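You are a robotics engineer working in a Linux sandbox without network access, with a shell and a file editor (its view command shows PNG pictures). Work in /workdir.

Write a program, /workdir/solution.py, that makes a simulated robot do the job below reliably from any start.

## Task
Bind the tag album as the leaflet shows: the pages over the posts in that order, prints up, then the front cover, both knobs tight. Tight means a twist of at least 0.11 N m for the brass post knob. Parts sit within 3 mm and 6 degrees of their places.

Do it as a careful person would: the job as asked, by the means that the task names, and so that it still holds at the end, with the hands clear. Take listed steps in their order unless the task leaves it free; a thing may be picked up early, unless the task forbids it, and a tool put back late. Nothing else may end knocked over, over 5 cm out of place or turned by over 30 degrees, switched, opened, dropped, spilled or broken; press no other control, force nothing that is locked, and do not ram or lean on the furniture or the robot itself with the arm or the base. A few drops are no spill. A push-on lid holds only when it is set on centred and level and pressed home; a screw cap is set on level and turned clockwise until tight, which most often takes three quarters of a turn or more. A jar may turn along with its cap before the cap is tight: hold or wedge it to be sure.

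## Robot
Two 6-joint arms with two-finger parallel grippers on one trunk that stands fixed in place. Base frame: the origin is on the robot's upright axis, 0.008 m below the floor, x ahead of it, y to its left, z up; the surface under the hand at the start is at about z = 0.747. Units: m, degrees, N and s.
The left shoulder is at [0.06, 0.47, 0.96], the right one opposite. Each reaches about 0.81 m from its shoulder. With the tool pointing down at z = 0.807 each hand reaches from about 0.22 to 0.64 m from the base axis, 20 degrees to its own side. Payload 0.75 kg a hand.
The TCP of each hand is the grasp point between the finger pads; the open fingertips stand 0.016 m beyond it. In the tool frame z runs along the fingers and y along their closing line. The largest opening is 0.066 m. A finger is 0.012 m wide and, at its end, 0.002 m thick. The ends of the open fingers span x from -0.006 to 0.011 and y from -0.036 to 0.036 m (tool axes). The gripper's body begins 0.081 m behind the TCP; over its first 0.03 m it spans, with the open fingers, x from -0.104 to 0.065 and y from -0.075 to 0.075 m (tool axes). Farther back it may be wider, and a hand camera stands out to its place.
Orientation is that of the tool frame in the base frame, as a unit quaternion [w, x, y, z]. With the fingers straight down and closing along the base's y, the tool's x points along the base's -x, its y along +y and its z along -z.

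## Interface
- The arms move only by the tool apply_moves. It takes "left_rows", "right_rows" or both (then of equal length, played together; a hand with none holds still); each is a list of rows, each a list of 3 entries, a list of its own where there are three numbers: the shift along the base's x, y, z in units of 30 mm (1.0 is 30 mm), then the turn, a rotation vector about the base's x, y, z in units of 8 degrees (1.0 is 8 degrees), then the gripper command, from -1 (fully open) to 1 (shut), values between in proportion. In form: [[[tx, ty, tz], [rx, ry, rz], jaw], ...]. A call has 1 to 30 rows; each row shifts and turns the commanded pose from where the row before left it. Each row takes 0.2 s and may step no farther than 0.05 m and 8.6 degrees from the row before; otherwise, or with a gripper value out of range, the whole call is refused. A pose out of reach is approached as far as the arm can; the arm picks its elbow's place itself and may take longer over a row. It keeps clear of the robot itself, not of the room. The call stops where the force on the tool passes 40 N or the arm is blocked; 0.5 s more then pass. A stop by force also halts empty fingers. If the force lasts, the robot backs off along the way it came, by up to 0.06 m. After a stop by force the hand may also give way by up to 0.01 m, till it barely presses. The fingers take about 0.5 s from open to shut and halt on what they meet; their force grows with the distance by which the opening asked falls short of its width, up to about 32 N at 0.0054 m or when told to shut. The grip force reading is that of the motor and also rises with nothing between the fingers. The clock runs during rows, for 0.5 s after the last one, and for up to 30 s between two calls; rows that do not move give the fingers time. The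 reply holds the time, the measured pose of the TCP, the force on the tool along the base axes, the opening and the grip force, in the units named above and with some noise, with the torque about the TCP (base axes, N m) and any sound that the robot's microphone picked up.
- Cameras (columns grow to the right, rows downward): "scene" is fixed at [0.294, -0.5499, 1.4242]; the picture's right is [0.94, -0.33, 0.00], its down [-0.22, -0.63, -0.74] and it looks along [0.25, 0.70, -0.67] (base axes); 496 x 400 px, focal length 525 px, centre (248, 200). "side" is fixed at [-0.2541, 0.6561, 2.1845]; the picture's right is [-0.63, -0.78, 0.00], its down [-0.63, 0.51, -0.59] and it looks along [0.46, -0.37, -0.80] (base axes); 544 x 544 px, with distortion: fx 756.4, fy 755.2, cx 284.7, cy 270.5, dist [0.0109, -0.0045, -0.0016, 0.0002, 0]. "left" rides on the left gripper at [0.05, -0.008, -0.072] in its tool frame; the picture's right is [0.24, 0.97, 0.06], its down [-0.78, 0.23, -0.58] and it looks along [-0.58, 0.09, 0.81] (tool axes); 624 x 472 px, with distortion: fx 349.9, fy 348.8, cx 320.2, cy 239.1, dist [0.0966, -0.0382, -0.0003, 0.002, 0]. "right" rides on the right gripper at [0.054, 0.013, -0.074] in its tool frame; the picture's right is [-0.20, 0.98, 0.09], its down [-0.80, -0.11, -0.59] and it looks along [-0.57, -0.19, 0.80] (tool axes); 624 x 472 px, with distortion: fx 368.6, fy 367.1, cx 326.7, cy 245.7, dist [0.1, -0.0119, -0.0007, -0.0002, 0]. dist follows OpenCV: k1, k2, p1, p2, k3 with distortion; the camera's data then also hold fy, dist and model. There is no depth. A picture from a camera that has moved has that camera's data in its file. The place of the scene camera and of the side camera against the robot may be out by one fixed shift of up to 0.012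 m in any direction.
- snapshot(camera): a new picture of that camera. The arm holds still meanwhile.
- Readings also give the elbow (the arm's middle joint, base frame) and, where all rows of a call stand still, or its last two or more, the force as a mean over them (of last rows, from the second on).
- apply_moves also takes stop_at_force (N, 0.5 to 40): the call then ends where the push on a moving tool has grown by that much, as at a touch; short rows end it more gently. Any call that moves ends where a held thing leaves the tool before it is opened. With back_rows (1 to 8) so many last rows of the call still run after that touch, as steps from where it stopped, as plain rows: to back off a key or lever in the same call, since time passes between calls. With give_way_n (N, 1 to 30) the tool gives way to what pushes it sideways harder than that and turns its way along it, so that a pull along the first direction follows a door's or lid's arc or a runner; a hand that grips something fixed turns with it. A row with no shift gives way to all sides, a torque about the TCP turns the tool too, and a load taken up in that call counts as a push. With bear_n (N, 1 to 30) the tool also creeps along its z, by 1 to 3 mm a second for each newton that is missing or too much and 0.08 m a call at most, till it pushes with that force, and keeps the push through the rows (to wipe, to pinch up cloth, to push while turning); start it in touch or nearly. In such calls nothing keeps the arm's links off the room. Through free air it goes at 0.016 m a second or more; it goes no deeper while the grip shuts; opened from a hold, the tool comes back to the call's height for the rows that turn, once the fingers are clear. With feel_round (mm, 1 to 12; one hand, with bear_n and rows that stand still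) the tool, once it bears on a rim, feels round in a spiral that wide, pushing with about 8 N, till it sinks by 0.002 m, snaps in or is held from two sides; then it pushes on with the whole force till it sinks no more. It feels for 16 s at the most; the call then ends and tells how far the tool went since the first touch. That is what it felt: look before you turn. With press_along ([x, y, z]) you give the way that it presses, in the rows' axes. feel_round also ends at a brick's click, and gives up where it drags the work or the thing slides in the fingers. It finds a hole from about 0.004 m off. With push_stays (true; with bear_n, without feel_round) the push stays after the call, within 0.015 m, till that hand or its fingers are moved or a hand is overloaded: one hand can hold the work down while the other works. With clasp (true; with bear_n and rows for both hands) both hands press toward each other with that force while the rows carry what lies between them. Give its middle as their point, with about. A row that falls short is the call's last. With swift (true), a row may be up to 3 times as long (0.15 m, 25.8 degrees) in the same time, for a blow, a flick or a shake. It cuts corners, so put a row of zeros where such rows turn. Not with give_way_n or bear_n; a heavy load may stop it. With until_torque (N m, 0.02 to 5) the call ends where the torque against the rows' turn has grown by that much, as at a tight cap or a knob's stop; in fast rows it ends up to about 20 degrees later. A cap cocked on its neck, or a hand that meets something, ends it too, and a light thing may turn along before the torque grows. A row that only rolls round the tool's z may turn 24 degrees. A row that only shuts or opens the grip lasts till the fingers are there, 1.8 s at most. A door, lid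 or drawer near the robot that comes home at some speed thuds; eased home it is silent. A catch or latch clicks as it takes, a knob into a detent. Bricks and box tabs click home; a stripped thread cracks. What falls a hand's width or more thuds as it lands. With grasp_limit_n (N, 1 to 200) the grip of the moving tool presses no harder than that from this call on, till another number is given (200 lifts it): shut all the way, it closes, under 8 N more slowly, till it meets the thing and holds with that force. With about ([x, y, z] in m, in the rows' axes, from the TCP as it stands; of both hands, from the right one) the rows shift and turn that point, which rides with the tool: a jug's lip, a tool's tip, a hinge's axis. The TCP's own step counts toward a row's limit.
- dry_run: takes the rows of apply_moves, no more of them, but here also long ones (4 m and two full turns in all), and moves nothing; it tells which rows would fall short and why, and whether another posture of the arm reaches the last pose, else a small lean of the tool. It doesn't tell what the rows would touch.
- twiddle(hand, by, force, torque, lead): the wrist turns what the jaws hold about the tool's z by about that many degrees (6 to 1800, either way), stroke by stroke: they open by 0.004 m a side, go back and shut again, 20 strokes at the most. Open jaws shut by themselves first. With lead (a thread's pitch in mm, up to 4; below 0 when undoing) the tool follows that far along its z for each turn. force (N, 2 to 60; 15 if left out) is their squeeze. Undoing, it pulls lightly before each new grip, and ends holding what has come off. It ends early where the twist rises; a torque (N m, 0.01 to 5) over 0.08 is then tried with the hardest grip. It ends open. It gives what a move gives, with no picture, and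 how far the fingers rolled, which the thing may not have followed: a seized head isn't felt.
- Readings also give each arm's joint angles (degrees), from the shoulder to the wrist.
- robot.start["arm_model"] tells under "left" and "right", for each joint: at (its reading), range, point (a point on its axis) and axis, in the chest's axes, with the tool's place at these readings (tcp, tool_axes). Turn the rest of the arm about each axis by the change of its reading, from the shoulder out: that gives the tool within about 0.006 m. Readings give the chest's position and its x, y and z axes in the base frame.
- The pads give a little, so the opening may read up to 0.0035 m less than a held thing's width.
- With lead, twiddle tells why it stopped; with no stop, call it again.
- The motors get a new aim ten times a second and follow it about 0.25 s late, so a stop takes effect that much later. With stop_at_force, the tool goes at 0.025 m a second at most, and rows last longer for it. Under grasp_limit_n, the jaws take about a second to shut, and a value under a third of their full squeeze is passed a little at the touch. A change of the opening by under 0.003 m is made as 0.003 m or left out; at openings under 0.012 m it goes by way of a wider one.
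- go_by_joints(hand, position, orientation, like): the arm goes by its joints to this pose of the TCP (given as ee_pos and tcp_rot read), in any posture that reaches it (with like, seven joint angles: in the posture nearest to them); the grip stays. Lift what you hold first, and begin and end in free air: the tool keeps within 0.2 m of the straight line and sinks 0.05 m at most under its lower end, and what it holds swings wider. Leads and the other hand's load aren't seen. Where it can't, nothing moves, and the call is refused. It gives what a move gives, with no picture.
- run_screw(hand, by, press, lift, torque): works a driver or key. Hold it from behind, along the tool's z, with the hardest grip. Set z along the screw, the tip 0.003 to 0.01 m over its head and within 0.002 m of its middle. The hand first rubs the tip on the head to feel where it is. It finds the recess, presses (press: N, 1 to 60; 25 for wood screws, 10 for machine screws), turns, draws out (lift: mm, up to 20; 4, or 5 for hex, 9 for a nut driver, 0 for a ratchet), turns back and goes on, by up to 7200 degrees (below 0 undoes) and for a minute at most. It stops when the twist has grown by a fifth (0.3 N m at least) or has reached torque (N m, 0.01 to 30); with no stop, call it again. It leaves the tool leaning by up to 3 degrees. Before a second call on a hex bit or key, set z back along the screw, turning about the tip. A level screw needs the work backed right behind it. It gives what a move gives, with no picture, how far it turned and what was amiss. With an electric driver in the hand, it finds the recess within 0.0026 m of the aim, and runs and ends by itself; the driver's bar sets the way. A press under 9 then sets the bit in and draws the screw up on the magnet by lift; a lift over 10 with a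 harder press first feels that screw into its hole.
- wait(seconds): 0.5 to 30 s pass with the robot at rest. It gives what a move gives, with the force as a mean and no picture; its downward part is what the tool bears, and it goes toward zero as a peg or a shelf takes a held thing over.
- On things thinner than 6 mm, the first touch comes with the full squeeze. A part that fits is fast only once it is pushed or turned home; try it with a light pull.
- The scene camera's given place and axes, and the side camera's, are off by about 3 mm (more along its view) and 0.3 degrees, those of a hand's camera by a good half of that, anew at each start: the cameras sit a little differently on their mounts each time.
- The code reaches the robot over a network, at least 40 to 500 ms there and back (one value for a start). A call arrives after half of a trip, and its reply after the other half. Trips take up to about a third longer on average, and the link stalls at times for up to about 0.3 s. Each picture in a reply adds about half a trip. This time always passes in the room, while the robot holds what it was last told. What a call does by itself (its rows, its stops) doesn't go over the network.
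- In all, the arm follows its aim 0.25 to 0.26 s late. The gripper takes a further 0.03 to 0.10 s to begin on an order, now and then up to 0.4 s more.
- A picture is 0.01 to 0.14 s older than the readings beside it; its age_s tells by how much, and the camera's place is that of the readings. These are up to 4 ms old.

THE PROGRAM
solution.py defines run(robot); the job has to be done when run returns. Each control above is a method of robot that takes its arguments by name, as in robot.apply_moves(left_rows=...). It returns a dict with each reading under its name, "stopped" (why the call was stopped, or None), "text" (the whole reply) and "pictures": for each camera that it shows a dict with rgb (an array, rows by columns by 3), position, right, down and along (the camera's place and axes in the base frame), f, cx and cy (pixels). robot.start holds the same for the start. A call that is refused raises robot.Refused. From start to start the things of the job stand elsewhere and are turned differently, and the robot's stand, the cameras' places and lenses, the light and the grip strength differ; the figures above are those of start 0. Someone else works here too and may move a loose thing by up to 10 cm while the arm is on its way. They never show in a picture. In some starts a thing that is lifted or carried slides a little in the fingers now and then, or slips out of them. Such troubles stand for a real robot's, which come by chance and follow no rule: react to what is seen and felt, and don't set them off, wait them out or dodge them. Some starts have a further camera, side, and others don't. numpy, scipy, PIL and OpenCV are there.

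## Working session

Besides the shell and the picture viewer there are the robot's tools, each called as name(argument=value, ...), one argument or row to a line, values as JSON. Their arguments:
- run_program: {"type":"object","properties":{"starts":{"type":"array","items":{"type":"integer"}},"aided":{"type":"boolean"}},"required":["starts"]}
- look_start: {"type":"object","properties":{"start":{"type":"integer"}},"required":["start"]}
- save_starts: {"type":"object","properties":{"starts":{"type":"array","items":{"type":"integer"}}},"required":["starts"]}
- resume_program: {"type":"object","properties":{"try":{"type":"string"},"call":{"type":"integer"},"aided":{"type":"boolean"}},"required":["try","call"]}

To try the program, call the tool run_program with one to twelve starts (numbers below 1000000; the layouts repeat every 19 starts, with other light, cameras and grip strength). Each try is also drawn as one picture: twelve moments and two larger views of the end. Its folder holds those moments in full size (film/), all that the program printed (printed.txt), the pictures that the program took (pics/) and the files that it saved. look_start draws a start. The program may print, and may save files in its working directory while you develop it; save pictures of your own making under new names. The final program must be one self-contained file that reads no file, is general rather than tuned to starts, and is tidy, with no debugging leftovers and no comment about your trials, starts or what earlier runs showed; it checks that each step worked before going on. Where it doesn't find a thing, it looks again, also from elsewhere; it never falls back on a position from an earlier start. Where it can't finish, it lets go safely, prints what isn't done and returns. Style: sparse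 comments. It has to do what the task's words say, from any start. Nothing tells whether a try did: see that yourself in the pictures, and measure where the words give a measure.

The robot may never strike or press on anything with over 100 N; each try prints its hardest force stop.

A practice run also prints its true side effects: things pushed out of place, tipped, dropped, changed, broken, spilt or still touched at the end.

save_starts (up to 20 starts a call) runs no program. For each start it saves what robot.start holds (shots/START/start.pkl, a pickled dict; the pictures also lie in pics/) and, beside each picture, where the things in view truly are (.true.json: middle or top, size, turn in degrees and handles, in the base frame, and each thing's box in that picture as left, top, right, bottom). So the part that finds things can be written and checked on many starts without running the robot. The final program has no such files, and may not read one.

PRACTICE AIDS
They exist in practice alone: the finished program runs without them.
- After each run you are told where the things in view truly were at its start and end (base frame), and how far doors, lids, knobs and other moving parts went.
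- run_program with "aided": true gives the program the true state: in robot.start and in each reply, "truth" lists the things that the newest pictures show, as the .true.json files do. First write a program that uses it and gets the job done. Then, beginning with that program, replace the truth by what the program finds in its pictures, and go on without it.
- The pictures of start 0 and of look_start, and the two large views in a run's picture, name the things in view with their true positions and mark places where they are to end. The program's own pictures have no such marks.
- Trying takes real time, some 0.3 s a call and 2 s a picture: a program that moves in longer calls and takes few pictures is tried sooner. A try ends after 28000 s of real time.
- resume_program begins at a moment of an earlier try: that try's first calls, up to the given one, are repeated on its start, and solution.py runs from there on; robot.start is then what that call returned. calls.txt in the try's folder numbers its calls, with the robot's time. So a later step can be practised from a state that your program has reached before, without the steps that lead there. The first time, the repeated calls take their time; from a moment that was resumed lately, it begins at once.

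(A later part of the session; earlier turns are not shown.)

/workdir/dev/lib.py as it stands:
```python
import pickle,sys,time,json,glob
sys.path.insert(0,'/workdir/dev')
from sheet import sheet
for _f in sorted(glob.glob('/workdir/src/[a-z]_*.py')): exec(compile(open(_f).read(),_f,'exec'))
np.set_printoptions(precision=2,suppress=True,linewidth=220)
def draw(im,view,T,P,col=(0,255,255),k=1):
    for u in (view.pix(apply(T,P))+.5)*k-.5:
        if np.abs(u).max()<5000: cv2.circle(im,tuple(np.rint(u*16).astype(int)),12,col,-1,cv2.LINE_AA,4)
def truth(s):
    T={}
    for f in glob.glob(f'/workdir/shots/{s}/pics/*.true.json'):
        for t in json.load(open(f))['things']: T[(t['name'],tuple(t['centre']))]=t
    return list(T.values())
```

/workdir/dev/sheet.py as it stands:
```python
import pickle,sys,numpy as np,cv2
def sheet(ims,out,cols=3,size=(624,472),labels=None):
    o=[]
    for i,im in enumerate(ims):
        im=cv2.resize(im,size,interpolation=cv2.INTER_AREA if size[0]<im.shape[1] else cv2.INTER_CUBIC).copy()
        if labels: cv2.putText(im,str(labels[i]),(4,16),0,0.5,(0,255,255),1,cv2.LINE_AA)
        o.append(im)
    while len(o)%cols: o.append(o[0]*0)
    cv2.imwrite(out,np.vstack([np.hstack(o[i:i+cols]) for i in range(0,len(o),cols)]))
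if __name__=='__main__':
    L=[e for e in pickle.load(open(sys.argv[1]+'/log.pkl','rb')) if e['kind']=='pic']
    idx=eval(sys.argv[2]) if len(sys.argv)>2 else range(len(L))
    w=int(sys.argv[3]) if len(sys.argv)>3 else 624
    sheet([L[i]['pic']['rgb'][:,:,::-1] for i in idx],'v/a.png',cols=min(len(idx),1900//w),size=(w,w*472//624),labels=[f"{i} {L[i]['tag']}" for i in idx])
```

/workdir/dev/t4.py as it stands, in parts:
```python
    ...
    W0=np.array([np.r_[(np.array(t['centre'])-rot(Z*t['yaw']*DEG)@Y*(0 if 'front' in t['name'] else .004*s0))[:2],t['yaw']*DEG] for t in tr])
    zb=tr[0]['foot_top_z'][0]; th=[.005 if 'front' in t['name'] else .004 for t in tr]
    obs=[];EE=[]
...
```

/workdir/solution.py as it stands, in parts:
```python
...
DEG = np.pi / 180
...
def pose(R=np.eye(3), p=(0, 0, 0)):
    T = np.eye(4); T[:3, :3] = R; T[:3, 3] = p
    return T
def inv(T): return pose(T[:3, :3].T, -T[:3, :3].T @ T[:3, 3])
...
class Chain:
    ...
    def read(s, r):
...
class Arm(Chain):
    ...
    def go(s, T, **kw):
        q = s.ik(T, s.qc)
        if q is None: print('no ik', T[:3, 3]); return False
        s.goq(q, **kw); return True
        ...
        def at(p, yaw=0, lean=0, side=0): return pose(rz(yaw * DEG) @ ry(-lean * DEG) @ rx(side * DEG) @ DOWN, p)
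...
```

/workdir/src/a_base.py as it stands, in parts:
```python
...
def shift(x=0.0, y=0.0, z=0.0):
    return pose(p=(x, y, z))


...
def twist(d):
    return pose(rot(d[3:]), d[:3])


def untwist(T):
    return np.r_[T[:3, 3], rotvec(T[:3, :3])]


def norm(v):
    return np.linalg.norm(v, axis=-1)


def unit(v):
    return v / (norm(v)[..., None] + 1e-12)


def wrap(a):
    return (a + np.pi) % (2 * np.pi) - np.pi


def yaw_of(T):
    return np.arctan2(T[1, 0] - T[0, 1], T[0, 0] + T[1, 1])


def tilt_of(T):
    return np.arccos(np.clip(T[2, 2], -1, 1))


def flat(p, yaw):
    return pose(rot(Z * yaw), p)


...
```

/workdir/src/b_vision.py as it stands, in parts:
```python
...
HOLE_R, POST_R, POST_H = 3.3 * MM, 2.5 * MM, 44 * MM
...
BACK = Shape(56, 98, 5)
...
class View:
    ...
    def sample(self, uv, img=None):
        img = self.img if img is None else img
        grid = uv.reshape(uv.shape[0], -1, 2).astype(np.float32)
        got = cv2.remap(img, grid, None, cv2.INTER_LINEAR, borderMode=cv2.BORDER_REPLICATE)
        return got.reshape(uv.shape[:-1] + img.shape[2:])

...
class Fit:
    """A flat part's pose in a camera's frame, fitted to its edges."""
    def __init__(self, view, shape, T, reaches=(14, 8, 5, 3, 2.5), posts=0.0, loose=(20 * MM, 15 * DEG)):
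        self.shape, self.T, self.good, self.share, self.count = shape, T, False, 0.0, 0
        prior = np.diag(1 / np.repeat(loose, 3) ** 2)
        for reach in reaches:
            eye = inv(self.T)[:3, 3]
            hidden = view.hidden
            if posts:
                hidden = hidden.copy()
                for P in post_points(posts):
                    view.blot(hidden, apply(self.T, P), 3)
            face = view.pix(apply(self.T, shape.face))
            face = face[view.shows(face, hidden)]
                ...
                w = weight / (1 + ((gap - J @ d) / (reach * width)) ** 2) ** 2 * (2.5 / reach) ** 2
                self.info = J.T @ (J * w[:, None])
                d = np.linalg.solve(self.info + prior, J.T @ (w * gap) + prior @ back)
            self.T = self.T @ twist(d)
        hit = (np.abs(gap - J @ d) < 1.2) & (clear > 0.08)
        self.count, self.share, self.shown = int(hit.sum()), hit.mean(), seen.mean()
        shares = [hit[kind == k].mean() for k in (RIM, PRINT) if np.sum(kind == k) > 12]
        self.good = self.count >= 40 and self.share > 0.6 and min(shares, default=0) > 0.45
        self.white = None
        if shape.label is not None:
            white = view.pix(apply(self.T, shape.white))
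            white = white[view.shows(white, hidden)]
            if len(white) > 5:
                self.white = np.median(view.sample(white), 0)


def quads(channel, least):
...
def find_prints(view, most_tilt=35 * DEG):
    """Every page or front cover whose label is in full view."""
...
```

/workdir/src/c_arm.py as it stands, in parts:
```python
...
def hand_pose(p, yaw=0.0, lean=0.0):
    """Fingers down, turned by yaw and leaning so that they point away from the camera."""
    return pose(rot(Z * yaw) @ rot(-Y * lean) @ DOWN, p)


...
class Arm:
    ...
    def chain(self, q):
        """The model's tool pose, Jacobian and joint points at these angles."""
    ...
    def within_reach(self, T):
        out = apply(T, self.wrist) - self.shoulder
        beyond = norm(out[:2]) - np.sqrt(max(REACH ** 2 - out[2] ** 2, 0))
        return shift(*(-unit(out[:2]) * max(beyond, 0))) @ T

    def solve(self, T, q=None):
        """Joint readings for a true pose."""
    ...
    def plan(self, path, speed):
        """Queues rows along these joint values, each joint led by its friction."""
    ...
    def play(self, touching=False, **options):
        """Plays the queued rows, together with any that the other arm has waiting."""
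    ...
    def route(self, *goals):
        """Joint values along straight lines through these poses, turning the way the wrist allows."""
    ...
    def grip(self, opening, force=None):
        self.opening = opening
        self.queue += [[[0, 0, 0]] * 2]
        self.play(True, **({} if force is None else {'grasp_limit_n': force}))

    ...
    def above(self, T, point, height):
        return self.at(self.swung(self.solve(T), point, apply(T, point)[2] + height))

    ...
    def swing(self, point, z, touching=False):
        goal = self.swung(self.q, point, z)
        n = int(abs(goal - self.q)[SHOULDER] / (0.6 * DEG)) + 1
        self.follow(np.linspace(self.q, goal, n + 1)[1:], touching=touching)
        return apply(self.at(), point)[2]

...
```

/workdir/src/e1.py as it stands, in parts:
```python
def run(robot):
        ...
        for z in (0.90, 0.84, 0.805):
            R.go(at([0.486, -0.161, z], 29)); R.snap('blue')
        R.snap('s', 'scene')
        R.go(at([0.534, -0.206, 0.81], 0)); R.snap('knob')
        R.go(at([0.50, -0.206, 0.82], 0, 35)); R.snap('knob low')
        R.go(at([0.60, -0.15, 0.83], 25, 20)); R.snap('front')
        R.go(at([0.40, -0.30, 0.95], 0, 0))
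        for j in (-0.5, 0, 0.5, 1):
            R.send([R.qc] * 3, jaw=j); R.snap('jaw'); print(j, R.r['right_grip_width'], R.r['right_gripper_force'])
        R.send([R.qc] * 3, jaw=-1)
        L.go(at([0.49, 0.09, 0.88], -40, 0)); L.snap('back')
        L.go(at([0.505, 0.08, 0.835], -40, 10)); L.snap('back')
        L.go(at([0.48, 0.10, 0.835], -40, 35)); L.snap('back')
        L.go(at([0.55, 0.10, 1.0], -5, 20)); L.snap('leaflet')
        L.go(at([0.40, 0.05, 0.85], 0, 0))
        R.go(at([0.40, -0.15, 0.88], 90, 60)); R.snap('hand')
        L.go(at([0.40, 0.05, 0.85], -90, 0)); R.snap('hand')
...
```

```bash
cd /workdir && cat > src/d_scene.py <<'EOF'


# ---------------------------------------------------------------- the parts' places and the calibration

LEVEL = [0, 1, 2, 5]


def adjoint(T):
    A = np.zeros((6, 6))
    A[:3, :3] = A[3:, 3:] = T[:3, :3]
    A[:3, 3:] = np.cross(T[:3, 3], T[:3, :3].T).T
    return A


def scaled(T, factor):
    return pose(T[:3, :3], T[:3, 3] * factor)


def levelled(T):
    return flat(T[:3, 3], yaw_of(T))


def fit_weights(fit):
    """Square root of a fit's information, allowing for some play in the camera's place."""
    A = adjoint(inv(fit.T)) * np.repeat([0.25 * MM, 0.1 * DEG], 3)
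    return np.linalg.cholesky(np.linalg.inv(3 * np.linalg.inv(fit.info + np.eye(6)) + A @ A.T)).T


class Part:
    def __init__(self, shape, T):
        self.shape, self.T, self.name, self.tints, self.tabs = shape, T, None, [], []

    @property
    def tint(self):
        return np.median(self.tints, 0)

    def resembles(self, fit):
        return fit.shape is self.shape and (fit.tint is None or norm(fit.tint - self.tint) < 0.2 + 0.2 * norm(self.tint))


class Scene:
    def __init__(self, arms):
        self.arms, self.scale, self.parts, self.sightings = arms, 1.0, [], []

    def placed(self, view, fit):
        return view.T @ scaled(fit.T, self.scale)

    def seen(self, view, T):
        return scaled(inv(view.T) @ T, 1 / self.scale)

    def resting(self, view, fit, z=None):
        """The level pose, at height z if that is known, that suits a fit best."""
        T = self.placed(view, fit)
        level = flat(np.r_[T[:2, 3], T[2, 3] if z is None else z], yaw_of(T))
        free, L, d = LEVEL if z is None else [0, 1, 5], fit_weights(fit), np.zeros(6)
        d[free] = np.linalg.lstsq(L[:, free], L @ untwist(inv(level) @ T), rcond=None)[0]
        return level @ twist(d)

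    def note(self, arm, view, fits):
        """Adds the parts in a picture to the calibration."""
        for fit in fits:
            T = self.placed(view, fit)
            if fit.share < 0.75 or norm(fit.T[:3, 3]) > 0.45 or tilt_of(T) > 12 * DEG:
                continue
            same = [p for p in self.parts if p.resembles(fit) and norm(p.T[:2, 3] - T[:2, 3]) < 0.06
                    and abs(wrap(yaw_of(p.T) - yaw_of(T))) < 15 * DEG]
            if not same:
                same = [Part(fit.shape, levelled(T))]
                self.parts += same
            same[0].tints.append(fit.tint)
            self.sightings.append((arm, arm.q, same[0], fit.T, fit_weights(fit)))
        self.adjust()

    def adjust(self):
        """Fits joint offsets, camera mounts, the parts' scale and their places to all sightings."""
        spread = np.r_[np.array([1, 0.7, 0.7, 3, 2, 2]) * DEG, np.full(3, 2 * MM), np.full(3, 0.2 * DEG)]
        spread = np.r_[spread, spread, 0.05, np.ones(4 * len(self.parts))]
        for width in (100, 30, 10, 5, 4):
            H = np.diag(1 / spread ** 2)
            now = [np.r_[arm.offset, arm.mount_error] for arm in self.arms]
            g = -H @ np.r_[now[0], now[1], self.scale - 1, np.zeros(4 * len(self.parts))]
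            self.misfits = []
            for arm, q, part, T, L in self.sightings:
                F, J, P = arm.chain(q + arm.offset)
                camera = F @ arm.eye()
                a, k = 12 * self.arms.index(arm), 25 + 4 * self.parts.index(part)
                A = np.zeros((6, len(g)))
                A[:, a:a + 6] = adjoint(inv(part.T)) @ np.vstack([np.cross(P, J[3:].T).T, J[3:]])
                A[:, a + 6:a + 12] = adjoint(inv(part.T) @ camera)
                A[:3, 24] = T[:3, :3].T @ T[:3, 3]
                A[LEVEL, range(k, k + 4)] = -1
                miss, A = L @ untwist(inv(camera @ scaled(T, self.scale)) @ part.T), L @ A
                weight = 1 / (1 + miss @ miss / width ** 2)
                H += weight * A.T @ A
                g += weight * A.T @ miss
                self.misfits.append(norm(miss))
            d = np.linalg.solve(H, g)
            for arm, step in zip(self.arms, d[:24].reshape(2, 12)):
                arm.offset, arm.mount_error = arm.offset + step[:6], arm.mount_error + step[6:]
            self.scale += d[24]
            for part, step in zip(self.parts, d[25:].reshape(-1, 4)):
                part.T = part.T @ flat(step[:3], step[3])
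        self.doubt = np.sqrt(np.diag(np.linalg.inv(H)))[:24].reshape(2, 12)
EOF
python3 - <<'EOF'
import re
p='/workdir/src/b_vision.py'; s=open(p).read()
s=s.replace("""        self.shape, self.T, self.good, self.share, self.count = shape, T, False, 0.0, 0
""","""        self.shape, self.T, self.good, self.share, self.count = shape, T, False, 0.0, 0
        self.white = self.tint = None
""")
s=s.replace("""        self.white = None
        if shape.label""","""        if shape.label""")
s=s.replace("""                self.white = np.median(view.sample(white), 0)
""","""                self.white = np.median(view.sample(white), 0)
                self.tint = tint(self.colour * 200 / (self.white + 1)) - tint([200, 200, 200])
""")
open(p,'w').write(s)
EOF
cat > dev/hooks.py <<'EOF'


# ================================================================ development hooks
import pickle, time, traceback
np.set_printoptions(precision=2, suppress=True, linewidth=200)
LOG = []
class Spy:
    def __init__(s, robot):
        s.robot, s.start, s.Refused, s.n, s.last = robot, robot.start, robot.Refused, 0, robot.start
    def __getattr__(s, name):
        def call(**kw):
            r = getattr(s.robot, name)(**kw); s.n += 1
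            if 'clock' in r and 'left_ee_pos' in r: s.last = r
            s.reply = r
            if name != 'snapshot': LOG.append(dict(kind=name, n=s.n, r={a: b for a, b in r.items() if a != 'pictures'}))
            if r.get('stopped') or 'sound' in r.get('text', ''): print('   !!', s.n, name, r.get('stopped'), [l for l in r['text'].split('\n') if not l.startswith(('left', 'right', 'chest', 'clock'))])
            return r
        return call
_look = Arm.look
def look(self, tag=None):
    v = _look(self)
    tag = tag or '/'.join(f.name for f in traceback.extract_stack()[-3:-1])
    LOG.append(dict(kind='pic', n=self.robot.n, side=self.side, cam=self.side, tag=f'{self.robot.n} {tag}', q=self.q.copy(), T=v.T.copy(), hand=self.at(), eye=self.eye(), hidden=np.packbits(v.hidden), pic=self.robot.reply['pictures'][self.side], truth=self.robot.reply.get('truth'), width=self.width))
    return v
Arm.look = look
Arm.__getstate__ = lambda s: {k: v for k, v in s.__dict__.items() if k != 'robot'}
_aim = Arm.aim
def aim(self, *a, **k):
    n = self.robot.n; m = _aim(self, *a, **k)
    print('   aim', self.robot.n, 'calls', self.robot.n - n, m / [MM, MM, DEG]); return m
Arm.aim = aim
def save(): pickle.dump(LOG, open('log.pkl', 'wb'))
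def true(robot, name): return [t for t in robot.reply.get('truth') or [] if name in t['name']]
def tr(robot, name): return [(t['centre'], t.get('yaw'), t.get('tilt')) for t in true(robot, name)]
class _P(pickle.Pickler):
    def persistent_id(s, o):
        for k in ('PAGE', 'FRONT', 'BACK', 'Arm', 'Scene', 'Part', 'Job', 'Shape', 'Fit', 'View', 'Knob'):
            if o is globals().get(k, _P): return k
        if isinstance(o, Spy): return 'robot'
def keep(state, robot, name):
    _P(open(f'state_{name}.pkl', 'wb')).dump(state); print(f'== state {name} at call {robot.n} clock {robot.last["clock"]}')
def restore(path, robot):
    u = pickle.Unpickler(open(path, 'rb')); u.persistent_load = lambda k: robot if k == 'robot' else globals()[k]
    return u.load()
EOF
cat > dev/x1.py <<'EOF'
def survey(scene):
    for arm in scene.arms:
        arm.go(hand_pose([0.40, arm.sign * 0.22, 0.98]))
        v = arm.look(); scene.note(arm, v, find_prints(v))
    for arm in scene.arms:
        mine = [p.T[:3, 3] for p in scene.parts if p.T[1, 3] * arm.sign > 0]
        c = np.mean(mine, 0)
        for yaw, lean, h in ((0, 28, .11), (0, -18, .10), (-75, 0, .11), (75, 0, .11), (150, 0, .12)):
            T = hand_pose(c + Z * h, -arm.sign * yaw * DEG, lean * DEG)
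            E = T @ arm.eye(); d = unit(T[:3, 3] + T[:3, 2] * 0.04 - E[:3, 3]); hit = E[:3, 3] + d * (c[2] - E[2, 3]) / d[2]
            arm.go(arm.within_reach(shift(*(c - hit)) @ T))
            v = arm.look(); t = time.process_time(); f = find_prints(v); scene.note(arm, v, f)
            print(arm.side, len(f), len(scene.parts), 'off', arm.offset / DEG, 'mount', arm.mount_error / np.repeat([MM, DEG], 3), round(scene.scale, 4), round(time.process_time() - t, 2))
        arm.plan(arm.route(hand_pose([0.36, arm.sign * 0.33, 0.93])), 1); arm.mask_margin = 5
    print('doubt', scene.doubt / np.r_[[DEG] * 6, [MM] * 3, [DEG] * 3], 'misfit', np.percentile(scene.misfits, [50, 90, 100]))
    for p in scene.parts: print(p.T[:3, 3] / MM, round(yaw_of(p.T) / DEG, 1), p.tint, len(p.tints))

def grasp_for(arm, T, depth, leans=range(0, 45, 3), sides=(-90, 90), along=0):
    for lean in leans:
        for side in sides:
            G = hand_pose([0, along, -depth], side * DEG, lean * DEG) @ shift(z=-TIP)
            if arm.can(T @ G) and arm.can(shift(z=.04) @ T @ G): print('grasp', arm.side, lean, side); return G

def come(arm, T, h, within):
    pt = Z * TIP
    arm.go(arm.above(T, pt, h)); arm.aim(T, pt, within)

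def run(robot):
    robot = Spy(robot)
    try:
        L, R = arms = [Arm(robot, 'left'), Arm(robot, 'right')]; L.other, R.other = R, L
        scene = Scene(arms); survey(scene); s = scene.scale
        R.play()
        robot.snapshot(camera='scene'); print([(t['name'][:6], t['centre'], t.get('yaw')) for t in true(robot, '')])
        keep(scene, robot, 'survey')
        b = true(robot, 'back')[0]
        B = flat([*b['centre'][:2], b['foot_top_z'][0] + .005], b['yaw'] * DEG)
        arm = min(arms, key=lambda a: norm(a.shoulder - B[:3, 3]))
        G = grasp_for(arm, B, 4 * MM)
        arm.go(arm.within_reach(shift(z=.12) @ B @ G)); arm.look()
        arm.go(arm.within_reach(shift(z=.065) @ B @ G)); v = arm.look()
        f = Fit(v, BACK, scene.seen(v, B), posts=POST_H); B = scene.resting(v, f)
        print('back', f.good, f.share, B[:3, 3] / MM, yaw_of(B) / DEG)
        come(arm, B @ G, 14 * MM, 1 * MM)
        z = arm.swing(Z * TIP, B[2, 3] - 8 * MM, True); print('tip below top', (B[2, 3] - z) / MM); arm.look()
        arm.grip(0, 15); print('width', arm.width, robot.last[arm.side + '_gripper_force']); arm.look()
        arm.go(shift(z=.025) @ arm.at(), speed=.3); v = arm.look()
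        f = Fit(v, BACK, scene.seen(v, arm.at() @ inv(G)), posts=POST_H); H = inv(arm.at()) @ scene.placed(v, f)
        print('held', f.good, f.share, untwist(G @ H) / np.repeat([MM, DEG], 3), tr(robot, 'back'))
        B = flat([.30, 0, B[2, 3]], np.sign(yaw_of(B)) * 90 * DEG)
        arm.go(shift(z=.02) @ B @ inv(H), speed=.5)
        arm.swing(Z * TIP, B[2, 3] - 7 * MM, True); arm.grip(OPEN); arm.look(); print(tr(robot, 'back'))
        arm.go(shift(z=.065) @ arm.at(), speed=.4)
        for a in (arm, arm.other):
            for yaw, dx, dy, h in ((0, 0, 0, .075), (0, 0, .04, .07), (0, 0, -.04, .07), (-a.sign * 90, 0, 0, .075), (-a.sign * 180, 0, 0, .075)):
                a.go(hand_pose(B[:3, 3] + [dx, dy, h], yaw * DEG)); v = a.look()
                f = Fit(v, BACK, scene.seen(v, B), posts=POST_H); B = scene.resting(v, f)
                print('back', a.side, f.good, round(f.share, 2), B[:3, 3] / MM, round(yaw_of(B) / DEG, 2))
            a.go(hand_pose([0.36, a.sign * 0.33, 0.93]))
        scene.B = B; keep(scene, robot, 'album')
    finally:
        save()
EOF
cat > dev/build.sh <<'EOF'
#!/bin/bash
cd /workdir
if [ -z "$1" ]; then cat src/[a-z]_*.py > solution.py; else cat src/[a-z]_*.py dev/hooks.py "$@" > solution.py; fi
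python3 -m py_compile solution.py && wc -l solution.py
EOF
chmod +x dev/build.sh; dev/build.sh dev/x1.py
```

```text
825 solution.py
```

run_program(
  starts=[0,14],
  aided=true,
)

```text
start 0: the program crashed; ended at 64 s after 44 calls; force stops 1, the hardest at 69 N; side effects: none; picture: runs/008_start0/film.png
truly, at the start (base frame, m): album back cover middle [0.51, 0.073, 0.772], turned 124.0 degrees; blue album page middle [0.486, -0.161, 0.765], turned 119.0 degrees; yellow album page middle [0.476, -0.06, 0.765], turned 75.0 degrees; red album page middle [0.626, -0.045, 0.765], turned -77.0 degrees; green album page middle [0.613, 0.261, 0.765], turned -90.0 degrees; pink album page middle [0.607, 0.359, 0.765], turned 109.0 degrees; purple album page middle [0.485, 0.252, 0.765], turned -67.0 degrees; orange album page middle [0.482, 0.344, 0.765], turned -73.0 degrees; album front cover middle [0.638, -0.142, 0.765], turned -65.0 degrees; brass post knob middle [0.62, -0.217, 0.762], turned -108.0 degrees; brass post knob middle [0.534, -0.206, 0.762], turned 126.0 degrees; page board middle [0.546, 0.304, 0.755], turned -86.0 degrees; cover board middle [0.561, -0.14, 0.755], turned -83.0 degrees
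truly, at the end (base frame, m): album back cover middle [0.524, 0.066, 0.772], turned 122.0 degrees; blue album page middle [0.486, -0.161, 0.765], turned 119.0 degrees; yellow album page middle [0.476, -0.06, 0.765], turned 75.0 degrees; red album page middle [0.626, -0.045, 0.765], turned -77.0 degrees; green album page middle [0.613, 0.261, 0.765], turned -90.0 degrees; pink album page middle [0.607, 0.359, 0.765], turned 109.0 degrees; purple album page middle [0.485, 0.252, 0.765], turned -67.0 degrees; orange album page middle [0.482, 0.344, 0.765], turned -73.0 degrees; album front cover middle [0.638, -0.142, 0.765], turned -65.0 degrees; brass post knob middle [0.62, -0.217, 0.762], turned -108.0 degrees; brass post knob middle [0.534, -0.206, 0.762], turned 126.0 degrees; cover board middle [0.561, -0.14, 0.755], turned -83.0 degrees; yellow t-shirt middle [0.431, -0.614, 0.775], its own corners (two of the hem, then the upper outer ends) [[0.495, -0.625, 0.749], [0.458, -0.541, 0.749], [0.426, -0.517, 0.749], [0.483, -0.691, 0.749]], the middle of its top edge [0.33, -0.602, 0.749], 20% lying open; page board middle [0.546, 0.304, 0.755], turned -86.0 degrees
68.98] 118.6 [-0.34 -0.73 -0.77] 5
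[484.35 338.4  769.55] -73.8 [ 0.39  0.63 -0.66] 2
[618.2  352.94 771.8 ] 108.2 [ 0.3  -0.08 -0.28] 1
[625.13 -55.68 769.03] -77.5 [ 0.61  0.21 -0.8 ] 4
[482.69 -69.17 769.08] 75.0 [ 0.09  0.71 -0.46] 2
[('album ', [0.51, 0.073, 0.772], 124.0), ('blue a', [0.486, -0.161, 0.765], 119.0), ('yellow', [0.476, -0.06, 0.765], 75.0), ('red al', [0.626, -0.045, 0.765], -77.0), ('green ', [0.613, 0.261, 0.765], -90.0), ('pink a', [0.607, 0.359, 0.765], 109.0), ('purple', [0.485, 0.252, 0.765], -67.0), ('orange', [0.482, 0.344, 0.765], -73.0), ('album ', [0.638, -0.142, 0.765], -65.0), ('brass ', [0.62, -0.217, 0.762], -108.0), ('brass ', [0.534, -0.206, 0.762], 126.0), ('page b', [0.546, 0.304, 0.755], -86.0), ('cover ', [0.561, -0.14, 0.755], -83.0), ('yellow', [0.431, -0.614, 0.775], None)]
== state survey at call 28 clock 41.1
grasp left 18 -90
back True 0.6818181818181818 [533.48  85.11 729.27] 123.35291177606673
   aim 35 calls 2 [-0.67  0.48 -0.17]
tip below top -24.77798644840501
width 0.0499 13.6
held False 0.016666666666666666 [ 0.58  0.89  1.75 -1.38  4.6  -0.63] [([0.524, 0.066, 0.772], 122.0, 0)]
   !! 44 apply_moves stopped in row 1 (left hand): the force on the tool passed its limit at 69 N (the readings are from after the stop); the commanded pose is now the measured one ['stops so far: 1, the hardest at 69 N', 'stopped in row 1 (left hand): the force on the tool passed its limit at 69 N (the readings are from after the stop); the commanded pose is now the measured one']
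Traceback (most recent call last):
  File "solution.py", line 815, in run
    arm.swing(Z * TIP, B[2, 3] - 7 * MM, True); arm.grip(OPEN); arm.look(); print(tr(robot, 'back'))
                                                ~~~~~~~~^^^^^^
  File "solution.py", line 567, in grip
    self.play(True, **({} if force is None else {'grasp_limit_n': force}))
    ~~~~~~~~~^^^^^^^^^^^^^^^^^^^^^^^^^^^^^^^^^^^^^^^^^^^^^^^^^^^^^^^^^^^^^
  File "solution.py", line 534, in play
    raise Halted(f'the {self.side} arm was stopped: {reply["stopped"]}')
<run_path>.Halted: the left arm was stopped: stopped in row 1 (left hand): the force on the tool passed its limit at 69 N (the readings are from after the stop); the commanded pose is now the measured one

start 14: the program ran to its end; ended at 108 s after 69 calls; force stops 0; side effects: none; picture: runs/008_start14/film.png
truly, at the start (base frame, m): album back cover middle [0.48, 0.092, 0.762], turned 95.0 degrees; blue album page middle [0.596, 0.339, 0.757], turned 102.0 degrees; yellow album page middle [0.611, 0.239, 0.757], turned 99.0 degrees; red album page middle [0.607, -0.16, 0.755], turned -69.0 degrees; green album page middle [0.461, 0.318, 0.757], turned -71.0 degrees; pink album page middle [0.456, -0.185, 0.755], turned -74.0 degrees; purple album page middle [0.443, -0.085, 0.755], turned 78.0 degrees; orange album page middle [0.475, 0.214, 0.757], turned 114.0 degrees; album front cover middle [0.588, -0.059, 0.756], turned 101.0 degrees; brass post knob middle [0.585, -0.26, 0.752], turned -171.0 degrees; brass post knob middle [0.505, -0.273, 0.752], turned 73.0 degrees; page board middle [0.531, 0.275, 0.746], turned -80.0 degrees; cover board middle [0.527, -0.153, 0.745], turned -81.0 degrees
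truly, at the end (base frame, m): album back cover middle [0.295, 0.003, 0.762], turned 90.0 degrees; blue album page middle [0.596, 0.339, 0.757], turned 102.0 degrees; yellow album page middle [0.611, 0.239, 0.757], turned 99.0 degrees; red album page middle [0.607, -0.16, 0.755], turned -69.0 degrees; green album page middle [0.461, 0.318, 0.757], turned -71.0 degrees; pink album page middle [0.456, -0.185, 0.755], turned -74.0 degrees; purple album page middle [0.443, -0.085, 0.755], turned 78.0 degrees; orange album page middle [0.475, 0.214, 0.757], turned 114.0 degrees; album front cover middle [0.588, -0.059, 0.756], turned 101.0 degrees; brass post knob middle [0.585, -0.26, 0.752], turned -171.0 degrees; brass post knob middle [0.505, -0.273, 0.752], turned 73.0 degrees; page board middle [0.531, 0.275, 0.746], turned -80.0 degrees; cover board middle [0.527, -0.153, 0.745], turned -81.0 degrees; yellow t-shirt middle [0.331, -0.615, 0.765], its own corners (two of the hem, then the upper outer ends) [[0.394, -0.633, 0.739], [0.366, -0.546, 0.739], [0.336, -0.519, 0.738], [0.374, -0.697, 0.738]], the middle of its top edge [0.231, -0.593, 0.739], 20% lying open

right 3 7 off [-0.   -0.24  0.07  3.71  1.97  2.75] mount [0.26 0.75 1.25 0.09 0.01 0.04] 1.0006 0.33
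right 3 7 off [-0.   -0.36  0.07  3.82  2.35  3.69] mount [ 0.06 -0.12  0.36  0.08 -0.03  0.02] 0.9996 0.41
right 2 7 off [-0.   -0.34  0.05  3.81  2.41  3.72] mount [-1.56 -0.09  0.58  0.04  0.03  0.08] 0.9993 0.3
right 4 8 off [-0.   -0.33  0.06  3.82  2.42  3.73] mount [-1.82  0.04  0.91  0.02  0.06  0.11] 0.9979 0.58
right 2 8 off [-0.   -0.34  0.12  3.85  2.33  3.64] mount [-2.01 -0.33  1.16 -0.04  0.02  0.08] 0.9977 0.37
doubt [[1.   0.22 0.25 0.1  0.21 0.31 0.42 0.7  1.22 0.09 0.13 0.18]
 [1.   0.22 0.24 0.1  0.23 0.31 0.49 0.62 0.97 0.11 0.15 0.18]] misfit [1.13 1.65 2.44]
[615.56 244.49 759.62] 98.9 [ 0.09  0.72 -0.48] 6
[601.11 345.92 758.77] 101.8 [-0.29 -0.67 -0.71] 5
[478.37 219.96 759.68] 114.0 [ 0.41  0.6  -0.66] 5
[456.71 322.35 759.32] -70.6 [-0.36  0.06 -0.84] 4
[ 589.19 -148.68  758.86] -67.3 [ 0.69  0.34 -0.93] 4
[ 438.07 -176.05  758.25] -72.5 [ 0.29 -0.06 -0.3 ] 4
[430.67 -76.18 757.24] 79.2 [ 0.23 -0.48 -0.7 ] 5
[571.88 -45.81 758.04] 102.2 [ 0.17  0.12 -1.01] 2
[('album ', [0.48, 0.092, 0.762], 95.0), ('blue a', [0.596, 0.339, 0.757], 102.0), ('yellow', [0.611, 0.239, 0.757], 99.0), ('red al', [0.607, -0.16, 0.755], -69.0), ('green ', [0.461, 0.318, 0.757], -71.0), ('pink a', [0.456, -0.185, 0.755], -74.0), ('purple', [0.443, -0.085, 0.755], 78.0), ('orange', [0.475, 0.214, 0.757], 114.0), ('album ', [0.588, -0.059, 0.756], 101.0), ('brass ', [0.585, -0.26, 0.752], -171.0), ('brass ', [0.505, -0.273, 0.752], 73.0), ('page b', [0.531, 0.275, 0.746], -80.0), ('cover ', [0.527, -0.153, 0.745], -81.0)]
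== state survey at call 28 clock 47.7
grasp left 0 -90
back True 1.0 [481.6   96.71 743.5 ] 95.27196801494728
   aim 36 calls 3 [-1.03 -0.21 -0.48]
tip below top 4.210817769047526
width 0.0549 12.1
held True 1.0 [ 0.2   0.33  0.83 -0.87  0.37  0.02] [([0.48, 0.09, 0.784], 95.0, 0)]
[([0.295, 0.003, 0.762], 90.0, 0)]
back left True 1.0 [296.77   6.24 743.73] 89.82
back left True 0.97 [297.05   3.93 741.83] 89.85
back left True 0.89 [296.83   8.   744.8 ] 88.76
back left True 0.87 [297.32   3.71 741.76] 89.99
back left True 0.91 [297.79   5.41 742.95] 89.9
back right True 0.6 [296.71   7.98 736.76] 90.69
back right True 0.6 [296.37   6.   735.18] 90.81
back right False 0.47 [307.24  14.   719.24] 91.27
back right False 0.43 [312.34  10.76 741.42] 90.59
back right True 0.61 [300.54  15.67 734.02] 86.53
== state album at call 69 clock 107.7
```

```bash
cd /workdir && python3 dev/sheet.py runs/008_start14 "[12,13,14,16,18,19,20,21,23,25,26,27]" 474
```

```text
(no output)
```

View /workdir/v/a.png

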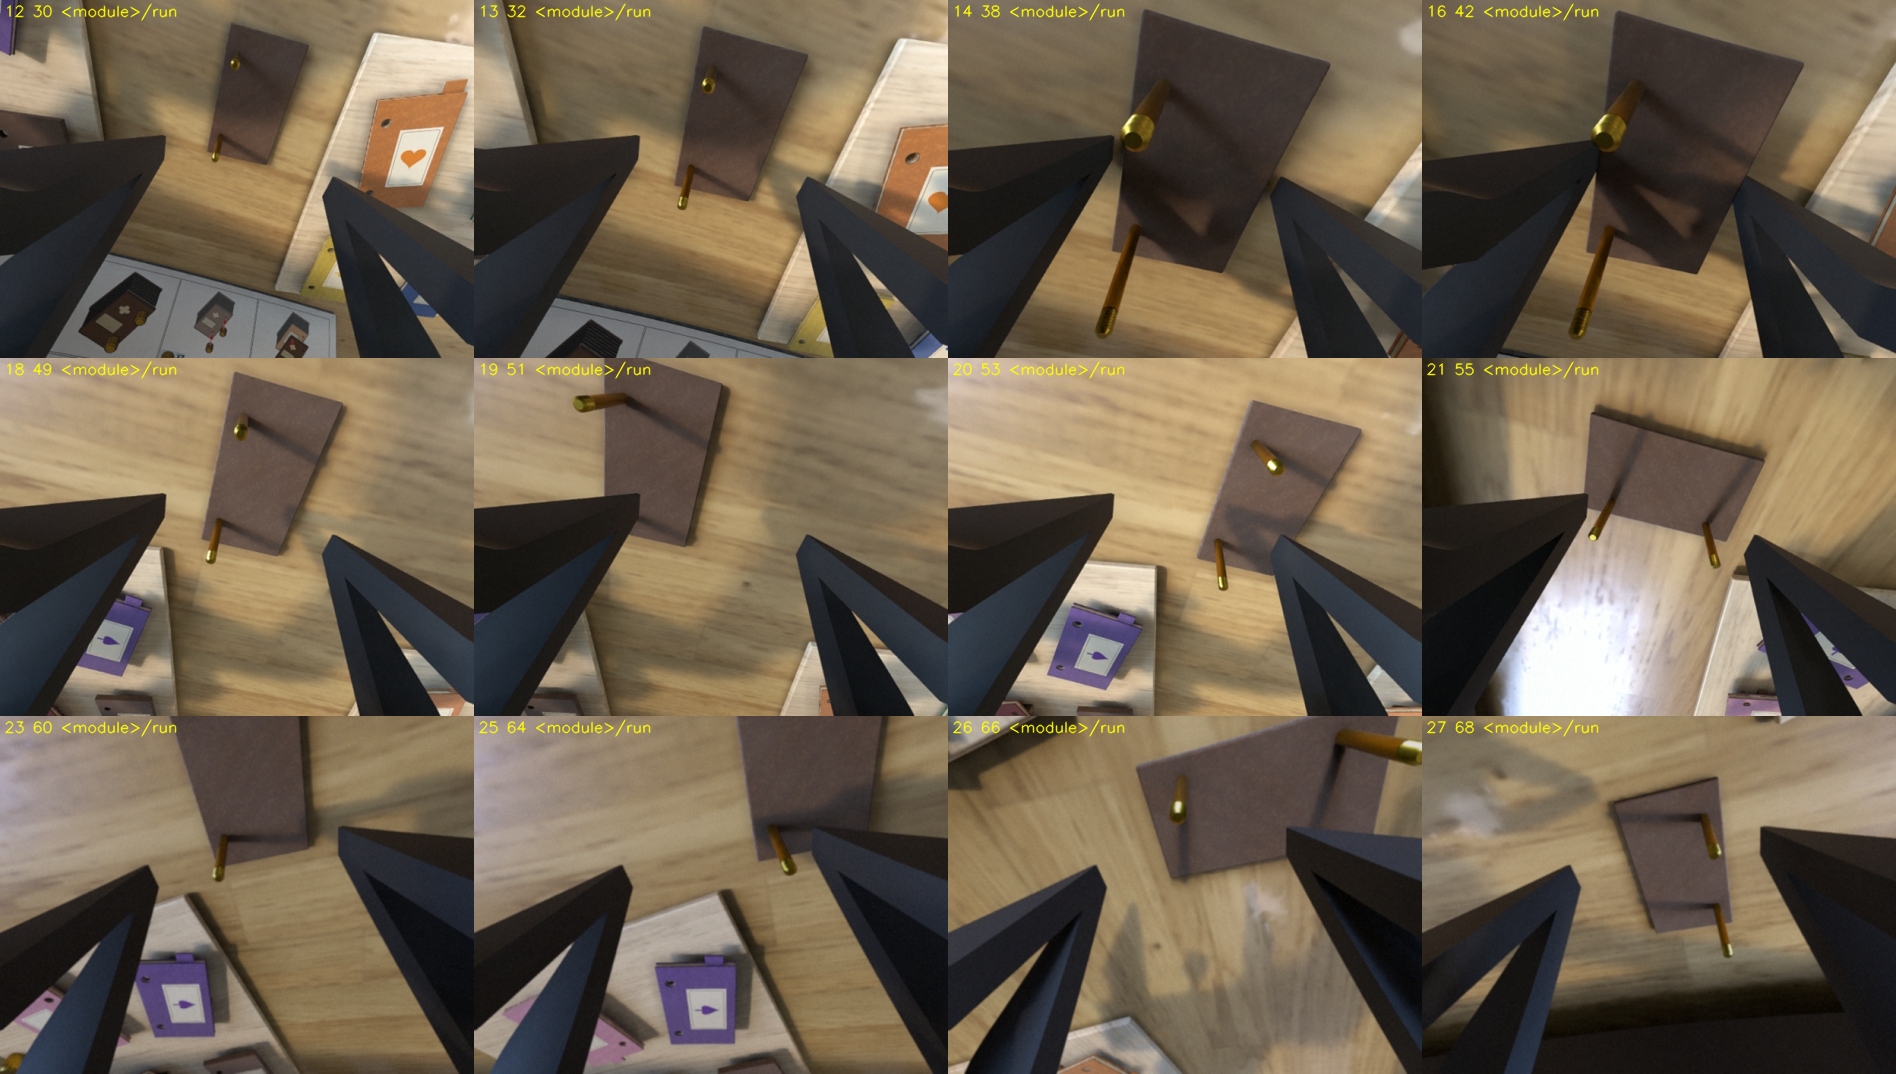

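```bash
cd /workdir && cat >> dev/lib.py <<'EOF'
def pics(run): return [e for e in pickle.load(open(f'/workdir/runs/{run}/log.pkl','rb')) if e['kind']=='pic']
def view_of(e):
    v=View(e['pic'])
    if 'T' in e: v.T=e['T']; v.hidden=np.unpackbits(e['hidden'])[:v.hidden.size].reshape(v.hidden.shape).copy()
    return v
def restore(path):
    u=pickle.Unpickler(open(path,'rb')); u.persistent_load=lambda k:None if k=='robot' else globals()[k]
    return u.load()
EOF
cat > dev/t13.py <<'EOF'
exec(open('dev/lib.py').read())
A=pics('008_start14');B=pics('003_start0');C=pics('008_start0')
ims=[];bs=[]
for e,c,r in ((A[14],(255,160),60),(A[14],(215,400),60),(A[21],(385,250),40),(A[19],(165,60),50),(A[26],(590,45),50),(B[4],(360,172),50),(B[6],(152,104),50),(B[12],(245,165),40),(B[12],(385,235),40),(B[0],(287,158),30),(A[8],(312,236),236),(A[9],(312,236),236)):
    v=View(e['pic']); f=lambda im:cv2.getRectSubPix(im,(2*r,2*r),c)
    ims.append(f(v.rgb[:,:,::-1].copy())); I=v.img; b=1-(I[...,2]+3)/((I[...,0]+I[...,1])/2+3)
    bs.append(f(cv2.applyColorMap(np.clip(b*255,0,255).astype(np.uint8),cv2.COLORMAP_TURBO)))
sheet(ims[:6]+bs[:6]+ims[6:]+bs[6:],'v/a.png',6,(280,280))
EOF
python3 dev/t13.py
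```

```text
(no output)
```

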